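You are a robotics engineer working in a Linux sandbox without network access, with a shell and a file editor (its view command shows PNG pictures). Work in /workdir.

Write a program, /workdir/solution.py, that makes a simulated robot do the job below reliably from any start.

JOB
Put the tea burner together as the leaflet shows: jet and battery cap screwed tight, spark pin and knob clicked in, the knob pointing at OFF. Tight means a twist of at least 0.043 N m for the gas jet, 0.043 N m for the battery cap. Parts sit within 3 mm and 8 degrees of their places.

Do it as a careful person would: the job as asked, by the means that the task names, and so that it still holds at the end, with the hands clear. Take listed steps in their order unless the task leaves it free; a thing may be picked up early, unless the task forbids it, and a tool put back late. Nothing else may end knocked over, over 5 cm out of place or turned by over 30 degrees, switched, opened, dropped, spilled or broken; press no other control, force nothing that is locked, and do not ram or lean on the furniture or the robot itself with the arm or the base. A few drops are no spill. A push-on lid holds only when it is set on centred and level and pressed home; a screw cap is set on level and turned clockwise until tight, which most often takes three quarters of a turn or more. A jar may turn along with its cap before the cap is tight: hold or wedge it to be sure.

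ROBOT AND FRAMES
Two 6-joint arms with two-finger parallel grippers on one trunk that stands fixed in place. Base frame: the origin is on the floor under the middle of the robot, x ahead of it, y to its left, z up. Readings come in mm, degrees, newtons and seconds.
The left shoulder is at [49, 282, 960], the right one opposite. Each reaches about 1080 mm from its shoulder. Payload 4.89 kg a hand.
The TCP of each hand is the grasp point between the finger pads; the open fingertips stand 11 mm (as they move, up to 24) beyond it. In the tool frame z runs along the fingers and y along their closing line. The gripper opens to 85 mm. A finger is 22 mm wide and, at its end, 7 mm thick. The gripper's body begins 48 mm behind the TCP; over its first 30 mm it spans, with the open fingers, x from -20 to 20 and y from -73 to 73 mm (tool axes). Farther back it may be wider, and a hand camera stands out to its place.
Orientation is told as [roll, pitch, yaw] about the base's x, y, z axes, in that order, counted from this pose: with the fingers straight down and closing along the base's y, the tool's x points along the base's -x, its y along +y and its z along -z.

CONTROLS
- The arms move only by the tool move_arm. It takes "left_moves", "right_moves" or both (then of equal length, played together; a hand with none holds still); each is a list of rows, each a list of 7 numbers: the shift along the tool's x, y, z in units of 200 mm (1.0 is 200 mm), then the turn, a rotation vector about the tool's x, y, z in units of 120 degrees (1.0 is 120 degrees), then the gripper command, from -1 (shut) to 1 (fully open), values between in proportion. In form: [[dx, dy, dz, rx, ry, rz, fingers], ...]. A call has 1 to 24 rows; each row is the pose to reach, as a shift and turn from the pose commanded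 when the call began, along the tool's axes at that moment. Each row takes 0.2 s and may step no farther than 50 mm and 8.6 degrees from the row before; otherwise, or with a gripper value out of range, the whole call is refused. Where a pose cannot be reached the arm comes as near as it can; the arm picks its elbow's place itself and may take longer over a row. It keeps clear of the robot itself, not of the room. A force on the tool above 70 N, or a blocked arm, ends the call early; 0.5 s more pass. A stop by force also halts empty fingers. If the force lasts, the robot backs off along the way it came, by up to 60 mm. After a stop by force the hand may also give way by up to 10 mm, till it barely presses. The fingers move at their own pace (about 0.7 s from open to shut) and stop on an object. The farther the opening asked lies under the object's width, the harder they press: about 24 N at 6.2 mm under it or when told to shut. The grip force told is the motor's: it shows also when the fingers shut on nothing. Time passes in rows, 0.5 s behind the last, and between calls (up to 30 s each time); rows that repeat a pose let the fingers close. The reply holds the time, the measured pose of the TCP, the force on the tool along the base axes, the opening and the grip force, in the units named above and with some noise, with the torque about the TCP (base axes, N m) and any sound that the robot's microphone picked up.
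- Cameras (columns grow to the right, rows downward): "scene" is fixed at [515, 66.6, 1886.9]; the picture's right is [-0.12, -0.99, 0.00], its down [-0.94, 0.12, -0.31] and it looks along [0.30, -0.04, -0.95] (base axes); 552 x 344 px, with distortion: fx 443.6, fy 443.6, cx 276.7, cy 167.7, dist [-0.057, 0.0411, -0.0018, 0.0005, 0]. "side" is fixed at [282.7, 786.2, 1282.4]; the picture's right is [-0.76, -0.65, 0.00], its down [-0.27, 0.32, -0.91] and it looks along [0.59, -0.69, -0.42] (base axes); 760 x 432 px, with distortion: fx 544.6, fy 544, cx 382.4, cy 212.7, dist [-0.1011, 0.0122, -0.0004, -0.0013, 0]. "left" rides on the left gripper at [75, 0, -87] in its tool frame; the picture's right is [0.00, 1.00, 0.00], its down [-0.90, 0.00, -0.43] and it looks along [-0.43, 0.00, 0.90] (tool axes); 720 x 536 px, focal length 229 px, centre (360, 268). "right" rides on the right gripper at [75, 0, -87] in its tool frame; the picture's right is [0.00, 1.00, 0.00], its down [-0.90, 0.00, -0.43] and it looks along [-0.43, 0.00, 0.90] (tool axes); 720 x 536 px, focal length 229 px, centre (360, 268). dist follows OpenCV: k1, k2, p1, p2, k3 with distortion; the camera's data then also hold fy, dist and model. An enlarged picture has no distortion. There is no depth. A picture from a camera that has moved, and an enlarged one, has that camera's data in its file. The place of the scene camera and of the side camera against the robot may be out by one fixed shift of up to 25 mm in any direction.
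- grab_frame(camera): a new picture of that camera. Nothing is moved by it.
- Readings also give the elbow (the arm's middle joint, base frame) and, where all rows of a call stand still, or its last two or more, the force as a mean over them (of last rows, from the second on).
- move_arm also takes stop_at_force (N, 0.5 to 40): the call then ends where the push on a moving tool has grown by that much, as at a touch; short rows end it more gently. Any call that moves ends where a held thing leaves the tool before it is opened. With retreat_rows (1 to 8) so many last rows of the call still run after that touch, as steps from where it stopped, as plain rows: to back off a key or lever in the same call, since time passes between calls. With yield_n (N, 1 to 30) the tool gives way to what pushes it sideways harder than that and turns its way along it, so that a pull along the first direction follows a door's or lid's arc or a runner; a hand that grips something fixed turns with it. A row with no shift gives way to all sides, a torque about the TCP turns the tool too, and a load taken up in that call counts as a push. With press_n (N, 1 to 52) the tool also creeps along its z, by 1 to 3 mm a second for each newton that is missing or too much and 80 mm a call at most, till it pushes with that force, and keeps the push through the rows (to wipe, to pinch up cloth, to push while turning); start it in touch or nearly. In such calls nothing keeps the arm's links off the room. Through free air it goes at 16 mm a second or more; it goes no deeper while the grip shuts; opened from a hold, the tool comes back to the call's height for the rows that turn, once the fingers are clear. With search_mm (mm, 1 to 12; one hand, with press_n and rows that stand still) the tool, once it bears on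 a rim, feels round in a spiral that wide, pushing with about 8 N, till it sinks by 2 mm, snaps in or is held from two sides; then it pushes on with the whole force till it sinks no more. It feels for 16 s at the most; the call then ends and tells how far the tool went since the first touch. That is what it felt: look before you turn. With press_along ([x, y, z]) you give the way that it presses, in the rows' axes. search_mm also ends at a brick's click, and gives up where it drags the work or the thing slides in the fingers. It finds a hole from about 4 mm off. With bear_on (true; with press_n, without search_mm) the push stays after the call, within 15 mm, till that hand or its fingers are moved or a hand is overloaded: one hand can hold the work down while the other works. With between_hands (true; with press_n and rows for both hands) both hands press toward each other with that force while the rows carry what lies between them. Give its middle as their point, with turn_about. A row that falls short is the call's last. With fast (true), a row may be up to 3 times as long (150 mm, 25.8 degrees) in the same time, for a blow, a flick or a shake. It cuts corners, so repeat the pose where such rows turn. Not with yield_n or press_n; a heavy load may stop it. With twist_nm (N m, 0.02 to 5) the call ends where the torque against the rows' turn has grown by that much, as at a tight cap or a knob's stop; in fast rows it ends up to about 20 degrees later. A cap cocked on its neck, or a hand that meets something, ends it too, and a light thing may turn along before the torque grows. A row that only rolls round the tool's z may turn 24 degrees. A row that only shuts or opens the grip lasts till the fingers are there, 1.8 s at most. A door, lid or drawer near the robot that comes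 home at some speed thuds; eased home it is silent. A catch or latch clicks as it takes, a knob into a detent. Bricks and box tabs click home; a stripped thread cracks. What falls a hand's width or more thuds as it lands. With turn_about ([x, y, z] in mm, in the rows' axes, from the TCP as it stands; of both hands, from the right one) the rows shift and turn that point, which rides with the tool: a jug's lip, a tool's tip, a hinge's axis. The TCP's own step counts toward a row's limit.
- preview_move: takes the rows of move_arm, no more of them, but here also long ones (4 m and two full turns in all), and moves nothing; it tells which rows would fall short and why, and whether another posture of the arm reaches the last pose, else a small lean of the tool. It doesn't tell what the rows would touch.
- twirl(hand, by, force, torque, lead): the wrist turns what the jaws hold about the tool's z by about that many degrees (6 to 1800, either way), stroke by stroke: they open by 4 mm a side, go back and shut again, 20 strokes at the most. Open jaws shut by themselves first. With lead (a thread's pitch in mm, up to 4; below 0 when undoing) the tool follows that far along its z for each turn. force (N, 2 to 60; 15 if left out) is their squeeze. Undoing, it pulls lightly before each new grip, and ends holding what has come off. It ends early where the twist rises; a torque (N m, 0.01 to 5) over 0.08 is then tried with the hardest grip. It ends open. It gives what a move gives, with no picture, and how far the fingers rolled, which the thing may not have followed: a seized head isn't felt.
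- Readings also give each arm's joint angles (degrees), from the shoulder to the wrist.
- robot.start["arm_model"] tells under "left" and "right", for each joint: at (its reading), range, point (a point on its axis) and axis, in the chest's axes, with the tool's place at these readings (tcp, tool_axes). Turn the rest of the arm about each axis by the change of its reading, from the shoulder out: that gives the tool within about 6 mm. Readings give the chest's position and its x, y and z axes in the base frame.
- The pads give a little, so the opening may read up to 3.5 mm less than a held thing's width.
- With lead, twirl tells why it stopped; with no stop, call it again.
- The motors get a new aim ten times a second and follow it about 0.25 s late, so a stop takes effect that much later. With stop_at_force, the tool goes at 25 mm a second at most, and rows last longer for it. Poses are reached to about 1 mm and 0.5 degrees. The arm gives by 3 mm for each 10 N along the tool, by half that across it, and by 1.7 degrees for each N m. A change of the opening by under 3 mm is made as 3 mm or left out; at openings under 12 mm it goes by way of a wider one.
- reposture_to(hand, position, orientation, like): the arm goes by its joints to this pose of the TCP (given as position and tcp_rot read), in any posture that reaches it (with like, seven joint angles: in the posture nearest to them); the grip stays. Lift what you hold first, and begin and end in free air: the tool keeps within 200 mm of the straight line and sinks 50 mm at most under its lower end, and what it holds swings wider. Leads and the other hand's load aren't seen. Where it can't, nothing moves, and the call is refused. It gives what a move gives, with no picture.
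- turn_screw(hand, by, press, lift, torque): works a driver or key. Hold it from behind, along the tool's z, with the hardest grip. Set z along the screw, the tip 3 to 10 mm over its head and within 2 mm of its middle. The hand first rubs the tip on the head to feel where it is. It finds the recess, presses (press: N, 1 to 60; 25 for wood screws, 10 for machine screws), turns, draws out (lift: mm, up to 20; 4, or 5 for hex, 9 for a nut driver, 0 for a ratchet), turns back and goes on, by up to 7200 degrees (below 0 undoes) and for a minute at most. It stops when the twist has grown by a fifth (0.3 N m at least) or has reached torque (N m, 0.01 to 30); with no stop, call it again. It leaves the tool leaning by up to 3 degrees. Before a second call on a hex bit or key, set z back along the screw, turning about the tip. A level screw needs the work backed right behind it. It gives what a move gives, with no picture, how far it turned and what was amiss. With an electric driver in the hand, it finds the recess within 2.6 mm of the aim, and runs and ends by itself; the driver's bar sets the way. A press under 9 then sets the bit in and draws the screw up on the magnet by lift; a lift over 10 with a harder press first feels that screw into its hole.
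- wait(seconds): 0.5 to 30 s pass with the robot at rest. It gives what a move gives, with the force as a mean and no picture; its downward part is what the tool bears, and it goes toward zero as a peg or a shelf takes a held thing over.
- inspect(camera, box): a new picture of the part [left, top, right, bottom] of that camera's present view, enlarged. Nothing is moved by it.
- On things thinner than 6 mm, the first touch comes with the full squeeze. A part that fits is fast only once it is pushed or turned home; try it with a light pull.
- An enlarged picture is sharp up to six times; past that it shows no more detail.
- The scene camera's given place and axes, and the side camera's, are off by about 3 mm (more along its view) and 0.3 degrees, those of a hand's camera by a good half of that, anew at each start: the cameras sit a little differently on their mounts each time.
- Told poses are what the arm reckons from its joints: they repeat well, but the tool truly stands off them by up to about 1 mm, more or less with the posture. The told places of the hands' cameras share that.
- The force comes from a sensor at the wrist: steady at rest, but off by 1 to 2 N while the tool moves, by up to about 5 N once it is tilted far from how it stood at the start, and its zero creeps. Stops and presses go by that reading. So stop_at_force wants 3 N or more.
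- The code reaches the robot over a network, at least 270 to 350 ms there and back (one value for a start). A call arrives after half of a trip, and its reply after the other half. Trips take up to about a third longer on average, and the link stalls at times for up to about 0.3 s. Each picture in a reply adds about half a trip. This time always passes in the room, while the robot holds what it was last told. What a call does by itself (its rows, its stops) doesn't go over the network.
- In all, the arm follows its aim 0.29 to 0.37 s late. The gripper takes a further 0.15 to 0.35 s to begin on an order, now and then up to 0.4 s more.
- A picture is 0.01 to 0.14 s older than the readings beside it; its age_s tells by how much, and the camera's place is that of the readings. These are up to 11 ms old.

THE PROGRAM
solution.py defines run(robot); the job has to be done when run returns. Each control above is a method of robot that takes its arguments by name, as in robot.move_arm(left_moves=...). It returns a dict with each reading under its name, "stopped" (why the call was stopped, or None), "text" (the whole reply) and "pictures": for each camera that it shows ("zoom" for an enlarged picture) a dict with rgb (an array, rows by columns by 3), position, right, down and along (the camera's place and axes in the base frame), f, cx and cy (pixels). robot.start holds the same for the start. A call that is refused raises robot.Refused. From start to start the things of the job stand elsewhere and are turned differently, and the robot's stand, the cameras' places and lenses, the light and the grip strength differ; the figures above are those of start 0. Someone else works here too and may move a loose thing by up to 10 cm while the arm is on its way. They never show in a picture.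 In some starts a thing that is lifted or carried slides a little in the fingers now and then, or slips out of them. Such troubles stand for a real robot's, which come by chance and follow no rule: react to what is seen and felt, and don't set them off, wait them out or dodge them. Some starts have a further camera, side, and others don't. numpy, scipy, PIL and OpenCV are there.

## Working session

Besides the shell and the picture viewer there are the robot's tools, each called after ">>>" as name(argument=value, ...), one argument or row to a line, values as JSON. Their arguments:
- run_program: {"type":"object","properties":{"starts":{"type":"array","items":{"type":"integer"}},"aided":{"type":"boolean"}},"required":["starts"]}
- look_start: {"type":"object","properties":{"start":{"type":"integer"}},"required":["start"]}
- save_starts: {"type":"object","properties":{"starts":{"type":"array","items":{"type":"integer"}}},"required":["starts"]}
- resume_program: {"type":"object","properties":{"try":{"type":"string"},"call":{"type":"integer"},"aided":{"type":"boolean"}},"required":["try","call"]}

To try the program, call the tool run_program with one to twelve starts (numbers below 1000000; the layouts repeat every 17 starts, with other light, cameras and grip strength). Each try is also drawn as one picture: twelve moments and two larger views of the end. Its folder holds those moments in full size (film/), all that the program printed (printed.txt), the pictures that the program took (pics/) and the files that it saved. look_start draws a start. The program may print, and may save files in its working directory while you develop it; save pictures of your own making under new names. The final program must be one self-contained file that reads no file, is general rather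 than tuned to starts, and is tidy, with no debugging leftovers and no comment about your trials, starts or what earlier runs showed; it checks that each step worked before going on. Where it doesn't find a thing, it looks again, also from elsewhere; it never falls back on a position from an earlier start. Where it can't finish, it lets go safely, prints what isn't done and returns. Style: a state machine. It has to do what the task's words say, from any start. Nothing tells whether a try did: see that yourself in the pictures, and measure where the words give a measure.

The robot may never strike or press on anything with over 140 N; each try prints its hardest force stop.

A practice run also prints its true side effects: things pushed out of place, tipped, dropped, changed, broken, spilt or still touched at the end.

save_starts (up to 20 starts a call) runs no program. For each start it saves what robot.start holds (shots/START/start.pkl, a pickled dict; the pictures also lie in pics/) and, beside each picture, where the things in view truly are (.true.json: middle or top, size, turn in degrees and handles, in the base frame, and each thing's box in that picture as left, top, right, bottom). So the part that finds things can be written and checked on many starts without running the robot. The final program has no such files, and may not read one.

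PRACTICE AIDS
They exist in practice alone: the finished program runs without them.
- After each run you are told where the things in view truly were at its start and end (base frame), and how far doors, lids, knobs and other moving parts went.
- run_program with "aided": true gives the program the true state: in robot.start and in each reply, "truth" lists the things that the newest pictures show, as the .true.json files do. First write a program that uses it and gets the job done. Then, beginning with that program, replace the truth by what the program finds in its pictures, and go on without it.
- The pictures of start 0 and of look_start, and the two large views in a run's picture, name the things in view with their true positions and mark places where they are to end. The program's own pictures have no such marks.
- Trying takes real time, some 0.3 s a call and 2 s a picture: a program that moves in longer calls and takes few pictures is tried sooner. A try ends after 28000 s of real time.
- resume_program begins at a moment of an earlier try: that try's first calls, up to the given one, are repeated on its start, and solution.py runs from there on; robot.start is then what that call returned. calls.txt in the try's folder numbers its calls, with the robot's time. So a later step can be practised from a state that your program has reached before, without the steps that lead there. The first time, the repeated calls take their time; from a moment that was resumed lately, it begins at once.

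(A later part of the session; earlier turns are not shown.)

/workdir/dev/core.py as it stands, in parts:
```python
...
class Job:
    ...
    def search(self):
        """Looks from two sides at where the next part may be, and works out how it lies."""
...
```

```bash
cd /workdir/dev; python - <<'E'
import re,glob
for name in ('pan support','drip ring','trivet'):
  print(name)
  for f in sorted(glob.glob('/workdir/runs/02[0-9]*/log.txt')):
    t=open(f).read()
    for m in re.finditer(r'PLAN %s \S+ (\w+) final w (\S+) \S+ pick \[.*?tilt (\S+)\].*?place \[.*?tilt (\S+)\]((?:(?!PLAN).)*)'%name,t,re.S):
        r=m[5]
        if 'DROPPED' in r or 'HELD' not in r and 'slipped' not in r: continue
        g=re.findall(r' w (\S+) (\S+)',r); g=[x for x in g if float(x[1])>15]
        h=re.search(r'HELD .*?\] (\S+) moved (\[.*?\]) turn (\[.*?\])',r); s=re.search(r'SLID .*?\] (\S+) moved (\[.*?\]) turn (\[.*?\])',r); c=re.search(r'CHECK .*?tilt (\S+)\] (\S+) moved (\[.*?\])',r)
        k=s or h
        if name=='trivet' and not s: continue
        print(' ',f[14:25].replace('_start','/'),m[1][0],'w',m[2],'lean',round(180-float(m[4])),'F',g[0][1],'w',g[1][0],'SLID' if s else 'held',*(k.groups() if k else ['-']),'chk',*(c.groups()[:1] if c else []),'SB' if 'SETBACK' in r else '')
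E
```

```text
pan support
  021/20 l w 45.50 lean 0 F 29.60 w 46.80 held 0.57 [0.1, 0.6, 0.8] [0.5, -0.6, 0.5] chk 0.5 
  021/22 l w 5 lean 33 F 26.50 w 4.80 held 0.74 [-3.8, 3.5, -5.8] [3.8, 4.1, -0.0] chk 0.1 
  022/42 l w 45.50 lean 25 F 38.90 w 46.80 SLID 0.53 [-1.2, -2.2, -3.2] [-1.4, 1.0, -0.3] chk 0.3 
  022/44 l w 45.50 lean 18 F 31.20 w 46.70 held 0.55 [-0.6, 0.3, 0.6] [0.1, -0.7, 0.0] chk 0.4 
  023/28 l w 45.50 lean 18 F 43.10 w 46.80 held 0.57 [-0.9, 0.5, 1.0] [0.0, -0.6, 0.1] chk 0.3 
  023/29 l w 45.50 lean 12 F 42.10 w 46.80 held 0.59 [-0.6, 0.2, 0.3] [-0.0, -0.2, 0.2] chk 0.4 
  023/30 l w 45.50 lean 0 F 43.20 w 46.80 held 0.58 [-0.3, 0.8, 0.0] [0.1, 0.0, 0.5] chk 0.5 
  023/32 l w 45.50 lean 18 F 37.90 w 46.70 held 0.59 [-0.2, -0.4, 1.4] [-0.0, -0.5, 0.2] chk 0.3 
  023/33 l w 45.50 lean 18 F 43.70 w 46.80 held 0.63 [-0.8, -0.3, 1.1] [-0.1, -0.2, 0.3] chk 0.2 
  023/35 l w 45.50 lean 25 F 29.10 w 47.20 SLID 0.47 [-0.9, -2.5, -5.3] [-1.5, 0.9, -0.4] chk 0.5 
  023/43 l w 45.50 lean 6 F 42.20 w 46.80 held 0.60 [-0.4, 0.4, 1.2] [0.1, -0.5, -0.3] chk 0.0 
  023/48 l w 5 lean 12 F 37.80 w 4.70 held 0.80 [-0.3, -0.0, 0.6] [-0.4, -0.1, -0.0] chk 0.1 
  024/38 l w 45.50 lean 18 F 41.50 w 46.80 held 0.53 [-0.7, -0.5, 0.6] [-0.1, -0.1, 0.9] chk 0.5 
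  024/46 l w 45.50 lean 12 F 29.90 w 46.80 held 0.61 [1.0, 1.3, 1.0] [0.0, -0.4, 0.5] chk 0.2 
  028/53 l w 45.50 lean 0 F 31.90 w 46.80 held 0.52 [-0.5, -0.3, 1.1] [0.0, -0.3, 0.2] chk 0.3 
  028/57 l w 45.50 lean 18 F 35.40 w 46.80 held 0.60 [-0.7, -0.3, 0.6] [0.0, -0.2, 0.5] chk 0.6 
  028/63 l w 45.50 lean 12 F 34.40 w 46.70 held 0.61 [0.1, 0.0, 2.0] [-0.7, -0.6, -0.4] chk 0.3 
  029/59 l w 45.50 lean 18 F 35.20 w 46.90 held 0.63 [-1.0, -0.6, -0.6] [-0.1, 0.4, 0.1] chk 0.3 
  029/62 l w 45.50 lean 18 F 35.50 w 46.80 held 0.52 [-0.2, 0.3, 1.4] [0.4, -0.9, 0.1] chk 0.3 
  029/65 l w 5 lean 12 F 25.20 w 14.30 held - chk SB
  029/65 r w 45.50 lean 18 F 27.10 w 46.80 held 0.53 [1.5, 2.8, -0.3] [2.5, -1.9, -0.2] chk 0.7 
drip ring
  021/20 r w 4.80 lean 11 F 25.80 w 2.70 SLID 0.77 [1.7, -1.9, -6.3] [-3.6, 1.1, -3.8] chk 0.3 
  021/22 r w 4.80 lean 11 F 25.90 w 4.80 SLID 0.72 [-0.7, -1.1, -2.8] [-0.2, 1.6, -0.7] chk 0.3 
  022/42 r w 4.80 lean 9 F 34.80 w 3.60 held 0.67 [0.1, 2.9, -2.5] [0.7, 1.7, 2.5] chk 0.0 
  022/44 r w 4.80 lean 9 F 27.00 w 3.40 SLID 0.70 [0.0, -2.3, -3.2] [-0.7, 1.8, -2.7] chk 0.1 
  023/28 r w 4.80 lean 11 F 39.90 w 3.90 held 0.66 [-0.3, 1.0, -1.6] [1.3, 0.1, 0.1] chk 0.3 
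  023/29 r w 4.80 lean 9 F 38.60 w 3.20 held 0.69 [3.1, -2.2, -1.8] [-1.5, 0.2, -3.1] chk 0.2 
  023/30 r w 4.80 lean 9 F 41.70 w 4.80 held 0.68 [-0.6, -0.9, -1.9] [-1.5, 0.4, 0.4] chk 0.2 
  023/32 r w 4.80 lean 9 F 34.60 w 4.40 held 0.58 [-1.2, -0.6, -2.5] [0.3, 1.7, 0.0] chk 0.2 
  023/33 r w 4.80 lean 9 F 39.80 w 4.10 held 0.71 [-1.5, -0.4, -2.3] [-1.5, 0.7, 1.1] chk 0.2 
  023/35 r w 4.80 lean 9 F 27.00 w 4.80 SLID 0.60 [0.9, 0.8, -3.2] [2.0, 0.2, 0.9] chk 0.2 
  023/43 r w 4.80 lean 9 F 39.90 w 4.70 held 0.68 [0.1, -0.9, -1.8] [-1.4, 0.2, -0.2] chk 0.1 
  023/48 r w 4.80 lean 9 F 37.50 w 4.70 SLID 0.61 [0.9, -0.9, -2.9] [-1.8, 0.0, -0.6] chk 0.3 
  024/38 r w 4.80 lean 9 F 37.90 w 3.60 held 0.74 [0.2, 2.3, -2.2] [1.0, 1.5, 2.2] chk 0.2 
  024/40 r w 4.80 lean 9 F 22.20 w 3.70 SLID 0.73 [-1.5, -1.4, -3.3] [-2.3, -0.2, 2.0] chk 0.3 
  024/46 r w 4.80 lean 9 F 26.10 w 3.60 SLID 0.69 [1.8, -1.9, -3.3] [-2.0, 0.9, -1.7] chk 0.3 
  028/53 r w 4.80 lean 9 F 31.10 w 4.80 SLID 0.68 [0.2, -1.1, -2.6] [-1.9, -0.5, -0.1] chk 0.2 
  028/57 r w 4.80 lean 9 F 31.70 w 3.60 SLID 0.69 [-0.9, -1.2, -2.9] [-1.8, -0.4, 1.7] chk 0.2 
  028/63 r w 4.80 lean 9 F 31.20 w 3.50 held 0.66 [1.9, -1.7, -1.9] [-1.5, 0.6, -2.0] chk 0.3 
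  029/59 r w 4.80 lean 9 F 31.60 w 3.10 held 0.67 [0.3, 3.2, -2.4] [1.0, 1.5, 3.1] chk 0.1 
  029/62 r w 4.80 lean 9 F 32.70 w 3.90 SLID 0.66 [-0.8, 0.8, -3.4] [2.0, 0.8, 0.3] chk 0.2 
  029/65 r w 4.80 lean 9 F 25.20 w 4.70 SLID 0.56 [0.3, -1.0, -3.1] [-1.9, 0.1, -0.6] chk 5.6 SB
  029/65 r w 4.80 lean 9 F 23.30 w 4.00 SLID 0.66 [0.2, -1.1, -3.1] [-1.3, -1.8, 0.6] chk 0.1 
trivet
```

```bash
cd /workdir/dev; ls; wc -l p*.py; cat p6_plan.py
```

```text
__pycache__
aid.py
build.sh
c1.py
ck.py
core.py
dbg.py
dr.py
dv.py
e1.py
e2.py
e3.py
e4.py
e5.py
ed.py
fake.py
final.py
final.sh
hb.py
kin0.py
lg.py
lib0.py
m1.py
m2.py
m3.py
m4.py
meas.py
mk.sh
mont.py
mr.sh
old
p1_geometry.py
p2_shapes.py
p3_parts.py
p4_vision.py
p5_arm.py
p6_plan.py
p7_survey.py
p8_hunt.py
p9_job.py
resume.py
s1.py
s2.py
s3.py
s4.py
sv.py
sv2.py
sv3.py
sv4.py
t1.py
t10.py
t11.py
t12.py
t13.py
t14.py
t15.py
t16.py
t17.py
t18.py
t19.py
t2.py
t20.py
t3.py
t4.py
t5.py
t6.py
t7.py
t8.py
t9.py
u1.py
u2.py
u3.py
u4.py
vs.py
vw.py
x1.py
x2.py
x3.py
x4.py
x5.py
x6.py
x7.py
x8.py
x9.py
   93 p1_geometry.py
  146 p2_shapes.py
   56 p3_parts.py
  151 p4_vision.py
  266 p5_arm.py
  294 p6_plan.py
  216 p7_survey.py
  146 p8_hunt.py
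  552 p9_job.py
 1920 total
# ---------------------------------------------------------------- the parts and their grips

ROUND = tuple(range(0, 360, 15))
SIXTHS = tuple(range(0, 360, 60))
QUARTERS = (0, 90, 180, 270)
BOTH_WAYS = (0, 180)
LEANS = (0, 6, -6, 12, -12, 18, -18, 25, -25, 33, -33)
STEEP_LEANS = (0, 18, -18, 36, -36, 45, -45, 54, -54)


@dataclass
class Grip:
    """A way to hold a part: the tool's pose in the part's frame, and the openings on it and round it."""
    tool: np.ndarray
    width: float
    opening: float
    cost: float


def pinches(point, width, floor, yaws=(0,), leans=LEANS, roll=0.0, cost=0.0, rest=np.eye(4)):
    """Grips whose pads meet the part round a point, and reach down to the floor's height.

    They are laid out for the part resting as `rest` has it, at yaw 0 closing along y.
    """
    grips = []
    for lean in leans:
        sine, cosine = abs(math.sin(math.radians(lean))), math.cos(math.radians(lean))
        depth = point[2] - floor
        behind = depth * sine / cosine
        ahead = min(depth * cosine / max(sine, 1e-6), 2 * PAD / cosine - behind)
        corner = shift(x=(ahead - behind) / 2, z=-depth)
        pad = corner @ turn(y=abs(lean)) @ shift(x=-PAD, z=tip_reach(width)) @ FINGERS_DOWN
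        pad = turn(z=180) @ pad @ turn(z=180) if lean < 0 else pad
        for yaw in yaws:
            tool = inv(rest) @ shift(*point) @ turn(z=yaw) @ turn(x=roll) @ pad
            grips += [Grip(tool, width, min(width + gap, WIDE_OPEN), cost + extra) for gap, extra in ((16, 0), (8, 1.5))]
    return grips


def about_axis(grips, angles):
    return [Grip(turn(z=a) @ g.tool, g.width, g.opening, g.cost) for a in angles for g in grips]


def knob_grips():
    """Across the knob's bar, or round its skirt where the pads miss the bar's corners, which would turn it."""
    grips = pinches((0, 0, 19), 11.5, 13, BOTH_WAYS)
    for yaws, cost in (((0, 15, 30, 45, 90, 135, 150, 165), 2), ((59, 121), 6)):
        grips += about_axis(pinches((0, 0, 5), 38, 1.5, yaws, LEANS[::2] + (-40, -47), cost=cost), BOTH_WAYS)
    return grips


def on_deck(x, y, z):
    return shift(x, y, DECK + z)


@dataclass
class Part:
    """One step of the leaflet."""
    name: str
    seat: np.ndarray            # its pose on the body
    entry: float                # how far over its seat it begins to go in
    symmetry: tuple             # the turns about its axis that leave it alike
    grips: list
    mate: str = 'body'          # what it is aimed by
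    proud: float = 0.0          # how far over its seat it stays till it is clicked or screwed home
    pitch: float = 0.0          # of its thread, if it has one
    turns: float = 0.0          # that its thread takes
    lies: bool = False          # whether it rests on its side, as the spark pin does
    reversible: bool = False    # whether it is alike either way up

    @property
    def shape(self):
        return SHAPES[self.name]

    @property
    def rest(self):
        return PIN_LYING if self.lies else np.eye(4)

    @property
    def keyed(self):
        """Whether its turn about its axis matters in the end."""
        return self.symmetry != ROUND and not self.pitch


PIN_LYING = shift(z=5) @ turn(y=90) @ shift(z=-19.5)
PIN_IN_BLOCK = shift(26, 0, 15)
PARTS = {part.name: part for part in (
    Part('gas jet', on_deck(0, 0, 13), 5.5, SIXTHS, pinches((0, 0, 6), 14.2, 1.8, yaws=(90,)), proud=3.5, pitch=1.0, turns=3),
    Part('drip ring', on_deck(0, 0, 0), 9, (0,),
         about_axis(pinches((0, 63.6, 12), 4.8, 7.5, roll=-9) + pinches((0, 63.6, 12), 4.8, 7.5, (180,), roll=9), ROUND)),
    Part('spark pin', on_deck(*PIN_SOCKET, 1.3), 7.5, ROUND,
         pinches((0, 0, 26), 10, 17)
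         + pinches((3, 0, 5), 10, 1, BOTH_WAYS, STEEP_LEANS, rest=PIN_LYING)
         + [grip for x in (-15, 15) for grip in pinches((x, 0, 5), 10, 1, BOTH_WAYS, (0,), cost=1.5, rest=PIN_LYING)]
         + [grip for y in (0, -6, 6) for grip in pinches((0, y, 5), 39, 1, (90, 270), (0,), cost=3, rest=PIN_LYING)],
         proud=7.0, lies=True),
    Part('burner cup', on_deck(0, 0, 3), 11, ROUND, pinches((0, 0, 27), 58, 20)),
    Part('flame ring', on_deck(0, 0, 30), 7, ROUND, pinches((0, 0, 11.5), 58, 7.2), 'burner cup'),
    Part('burner cap', on_deck(0, 0, 40), 7, ROUND, pinches((0, 0, 9), 54, 7.0), 'flame ring'),
    Part('pan support', on_deck(0, 0, 0.5), 5, QUARTERS,
         about_axis(pinches((0, 60.2, 59), 45.5, 54, BOTH_WAYS) + pinches((72, 0, 54), 5, 40, BOTH_WAYS, cost=3), (45,))),
    Part('trivet', on_deck(0, 0, 57.5), 8, QUARTERS, pinches((29, 0, 16), 4.6, 10, BOTH_WAYS), 'pan support'),
    Part('knob collar', on_deck(*VALVE, 0), 9, ROUND, pinches((0, 0, 5), 48, 1.5), reversible=True),
    Part('gas knob', on_deck(*VALVE, 8.5), 12, (0,), knob_grips(), proud=2.0),
    Part('battery', on_deck(*BATTERY_TUBE, -28), 40, ROUND, pinches((0, 0, 45.5), 14.2, 41.7)),
    Part('battery cap', on_deck(*BATTERY_TUBE, 4), 10, ROUND, pinches((0, 0, 16), 30, 10), proud=4.0, pitch=2.0, turns=2),
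)}
BLOCK = Part('block', np.eye(4), 0, (0,), [grip for x in (0, -20, 20) for grip in pinches((x, 0, 17), 50, 12.5, BOTH_WAYS, cost=abs(x) / 20)])


# ---------------------------------------------------------------- planning a carry

TIGHT, SNUG, EASY, ROOMY, WRIST_ROOM = 1.5, 4.5, 10.5, 19.5, 60.0
STEEPEST = 58.0
REGRIP_COST = 8.0
BUMP_COST = 8.0


class Relief:
    """The height of whatever stands on the table, cell by cell, and the tool poses at which a hand has met something."""

    CELL, CORNER, SIZE = 1.5, np.array([350.0, -900.0]), np.array([700, 1200])

    def __init__(self, table, clouds, bumps=()):
        self.table, self.bumps = table, bumps
        self.heights = np.full(self.SIZE, table, np.float32)
        self.grown = {}
        for cloud in clouds:
            np.maximum.at(self.heights, self.cells(cloud), cloud[:, 2].astype(np.float32))

    def cells(self, points):
        at = np.clip(((points[..., :2] - self.CORNER) / self.CELL).astype(int), 0, self.SIZE - 1)
        return at[..., 0], at[..., 1]

    def under(self, points, margin):
        """The greatest height within the margin round each point; for a margin below zero, the least."""
        if margin not in self.grown:
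            width = 2 * round(abs(margin) / self.CELL) + 1
            brush = cv2.getStructuringElement(cv2.MORPH_ELLIPSE if margin < ROOMY else cv2.MORPH_RECT, (width, width))
            self.grown[margin] = (cv2.dilate if margin > 0 else cv2.erode)(self.heights, brush)
        return self.grown[margin][self.cells(points)]

    def overlap(self, poses, points, margin):
        """For each pose, how far it must rise for the points that ride with it to be clear."""
        world = riding(poses, points)
        return (self.under(world, margin) - world[..., 2]).max(-1)

    def gap(self, poses, points):
        """For each pose, how far it must rise or sink for the points to rest on something."""
        return np.clip(0, self.overlap(poses, points, -SNUG), self.overlap(poses, points, SNUG))

    def room(self, points):
        """How far each point is from the nearest thing."""
        bare = (self.heights < self.table + 1).astype(np.uint8)
        return cv2.distanceTransform(bare, cv2.DIST_L2, 5)[self.cells(points)] * self.CELL


def strain(hand, poses, grip, relief):
    """How awkward each tool pose is for the hand, and infinite where it can't be had."""
    spare, roll, wrist = hand.posture(poses)
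    tilt = np.degrees(np.arccos(np.clip(-poses[:, 2, 2], -1, 1)))
    cost = np.where((spare > 8) & (np.abs(roll) < 163) & (tilt < STEEPEST), (roll / 130) ** 2 + (tilt / 20) ** 2, np.inf)
    cost[(relief.under(wrist, WRIST_ROOM) + WRIST_ROOM > wrist[..., 2]).any(1)] = np.inf
    cost += np.maximum(-hand.side * wrist[:, 2, 1] - 100, 0) / 60 + (4 * poses[:, 2, 1]) ** 2
    for bump in relief.bumps:
        alike = np.abs((poses * bump)[:, :3, :3].sum(1)).min(1) > 0.985
        cost += BUMP_COST * (alike & (np.linalg.norm((poses - bump)[:, :3, 3], axis=1) < 15))
    left = np.flatnonzero(np.isfinite(cost))
    if len(left):
        poses = poses[left]
        fingers = np.vstack([gripper_points(round(grip.opening), 4), gripper_points(round(grip.width), 4)])
        lifted = poses.copy()
        lifted[:, 2, 3] += np.maximum(relief.overlap(poses, np.vstack([fingers, HOUSING]), ROOMY) + 14, 45)
        spare = hand.posture(lifted)[0]
        hits = (relief.overlap(poses, fingers, TIGHT) > -0.3) | (relief.overlap(poses, HOUSING, EASY) > -5)
        cost[left] += (np.where(hits | (spare < 3), np.inf, np.maximum(25 - spare, 0) / 12)
                       + 2.5 * (relief.overlap(poses, fingers, SNUG) > 0) + 0.8 * (relief.overlap(poses, fingers, EASY) > 0)
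                       + 1.5 * (relief.overlap(poses, HOUSING, ROOMY) > -15))
    return cost


def best_turn(hand, grip, pose, angles, relief):
    """Of a part's poses turned by these angles, the one that suits the grip best, after its cost."""
    poses = np.array([pose @ turn(z=a) for a in angles])
    costs = strain(hand, poses @ grip.tool, grip, relief)
    return costs.min(), poses[costs.argmin()]


def best_seat(hand, grip, part, seat, relief):
    """The same at the part's seat; a part that is screwed on goes where a long stroke begins."""
    if not part.pitch:
        return best_turn(hand, grip, seat, part.symmetry, relief)
    poses = np.array([seat @ turn(z=-a) for a in ROUND])
    costs = strain(hand, poses @ grip.tool, grip, relief)
    ahead = np.array([np.roll(costs, -k) for k in range(len(ROUND))])
    length = np.isfinite(np.cumsum(ahead, 0)).sum(0)
    stretched = np.maximum(30 - hand.posture(poses @ grip.tool)[0], 0)
    costs = np.where(length > 6, costs.min() + 40 / np.maximum(length, 1) + stretched / 8, np.inf)
    return costs.min(), poses[costs.argmin()]


@dataclass
class Move:
    """One carry of a thing by one hand: to its seat, or to another place on the table."""
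    cost: float
    part: Part
    hand: Hand
    grip: Grip
    source: np.ndarray
    target: np.ndarray
    final: bool = False
    tipping: bool = False       # whether the thing is left to drop onto its foot


def cheapest(moves, count):
    return sorted((move for move in moves if np.isfinite(move.cost)), key=lambda move: move.cost)[:count]


def ways_to_take(hands, part, pose, relief):
    """Moves, as yet without a target, for each grip that is free on a part."""
    for hand in hands:
        for grip in part.grips:
            cost, source = best_turn(hand, grip, pose, part.symmetry, relief)
            if np.isfinite(cost):
                yield Move(cost + grip.cost, part, hand, grip, source, source)


def to_rest(move, rest, relief, extra=0.0):
    cost, target = best_turn(move.hand, move.grip, rest, move.part.symmetry, relief)
    return replace(move, cost=move.cost + cost + extra, target=target, final=False, tipping=False)


def to_seat(move, seat, relief):
    cost, target = best_seat(move.hand, move.grip, move.part, seat, relief)
    return replace(move, cost=move.cost + cost, target=target, final=True, tipping=False)


def from_above(move, rest):
    """Whether the move's grip could take the part as it rests."""
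    return any(tilt_of(rest @ turn(z=a) @ move.grip.tool) > 180 - STEEPEST for a in move.part.symmetry)


def plan_moves(hands, part, pose, seat, relief, rests):
    """The first carries of the easiest ways to the seat; `rests` lists poses to put the part down in."""
    picks = list(ways_to_take(hands, part, pose, relief))
    moves, picks = [to_seat(pick, seat, relief) for pick in picks], cheapest(picks, 10)
    places = cheapest((place for place in ways_to_take(hands, part, seat, relief) if rests and from_above(place, rests[0][0])), 16)
    best = min([move.cost for move in moves], default=np.inf)
    for rest, cost in rests if picks and places and best > picks[0].cost + places[0].cost + REGRIP_COST - 2 else ():
        cost += REGRIP_COST + min(to_rest(place, rest, relief).cost for place in places)
        if cost + picks[0].cost < best + 2:
            moves += [to_rest(pick, rest, relief, cost) for pick in picks]
            best = min(move.cost for move in moves)
    return cheapest(moves, 24)


def grips_when_fallen(part, pose):
    """Grips at the widest place of a fallen part, each with the heading of its top and the tool's lean toward that."""
    points = moved(pose, part.shape.points)
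    tops = [heading(pose[:3, 2])] if tilt_of(pose) < 155 else heading(pose[:3, 1]) + np.array(SIXTHS)
    for top, yaw in [(top, top) for top in tops] + [(tops[0], tops[0] + 90)]:
        reach = points @ turn(z=yaw)[:3, 1]
        width, middle = np.ptp(reach), (reach.min() + reach.max()) / 2
        point = np.mean([points[side * (reach - middle) > width / 2 - 0.4].mean(0) for side in (-1, 1)], 0)
        floor = max(points[:, 2].min() + 1.2, point[2] - 6)
        for grip in pinches(point, width, floor, (yaw, yaw + 180), STEEP_LEANS, rest=pose) if width < WIDE_OPEN - 12 else ():
            x, _, z = -(turn(z=-top) @ pose @ grip.tool)[:3, 2]
            yield grip, top, heading([z, x])


def plan_righting(hands, part, pose, relief, spots):
    """Carries that take a fallen part and stand it up, or else lay it where that can be done next."""
    points, tilt, moves = part.shape.points, tilt_of(pose), []
    steady = 0.65 * heading([points[:, 2].mean(), np.ptp(points[points[:, 2] < 1, 0]) / 2])
    places = np.array([shift(*spot, relief.table) @ turn(z=a) for spot, _ in spots for a in ROUND])
    prices = np.repeat([cost for _, cost in spots], len(ROUND))
    steep = pinches((0, 0, 8), 30, 2, (0,), (45,)) + pinches((0, 0, 8), 30, 2, (180,), (-45,))
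    afterwards = np.min([strain(hand, places @ grip.tool, grip, relief) for hand in hands for grip in steep], 0)
    for (grip, top, lean), hand in itertools.product(grips_when_fallen(part, pose), hands):
        taking = grip.cost + strain(hand, pose[None] @ grip.tool, grip, relief)[0]
        fingers = moved(grip.tool, gripper_points(round(grip.width), 4))
        swings = {min(tilt, lean + last_lean) for last_lean in (18, 36, 45, 54)}
        swings = [swung for swung in swings if swung > min(tilt - steady, 85)] + [0.0] * (abs(lean) < 20)
        for swung in swings if np.isfinite(taking) else ():
            attitude = turn(y=-swung) @ turn(z=-top) @ shift(*-moved(pose, part.shape.middle)) @ pose
            foot, tips = (moved(attitude, cloud)[:, 2].min() for cloud in (points, fingers))
            fall = max(foot - tips + 1, 0)
            targets = places @ raised(attitude, fall - foot)
            costs = prices + strain(hand, targets @ grip.tool, grip, relief) + (afterwards if tilt - swung > steady else 0)
            cost = taking + costs.min() + (tilt - swung + fall) / 3
            moves.append(Move(cost, part, hand, grip, pose, targets[costs.argmin()], tipping=True))
    return cheapest(moves, 24)
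```

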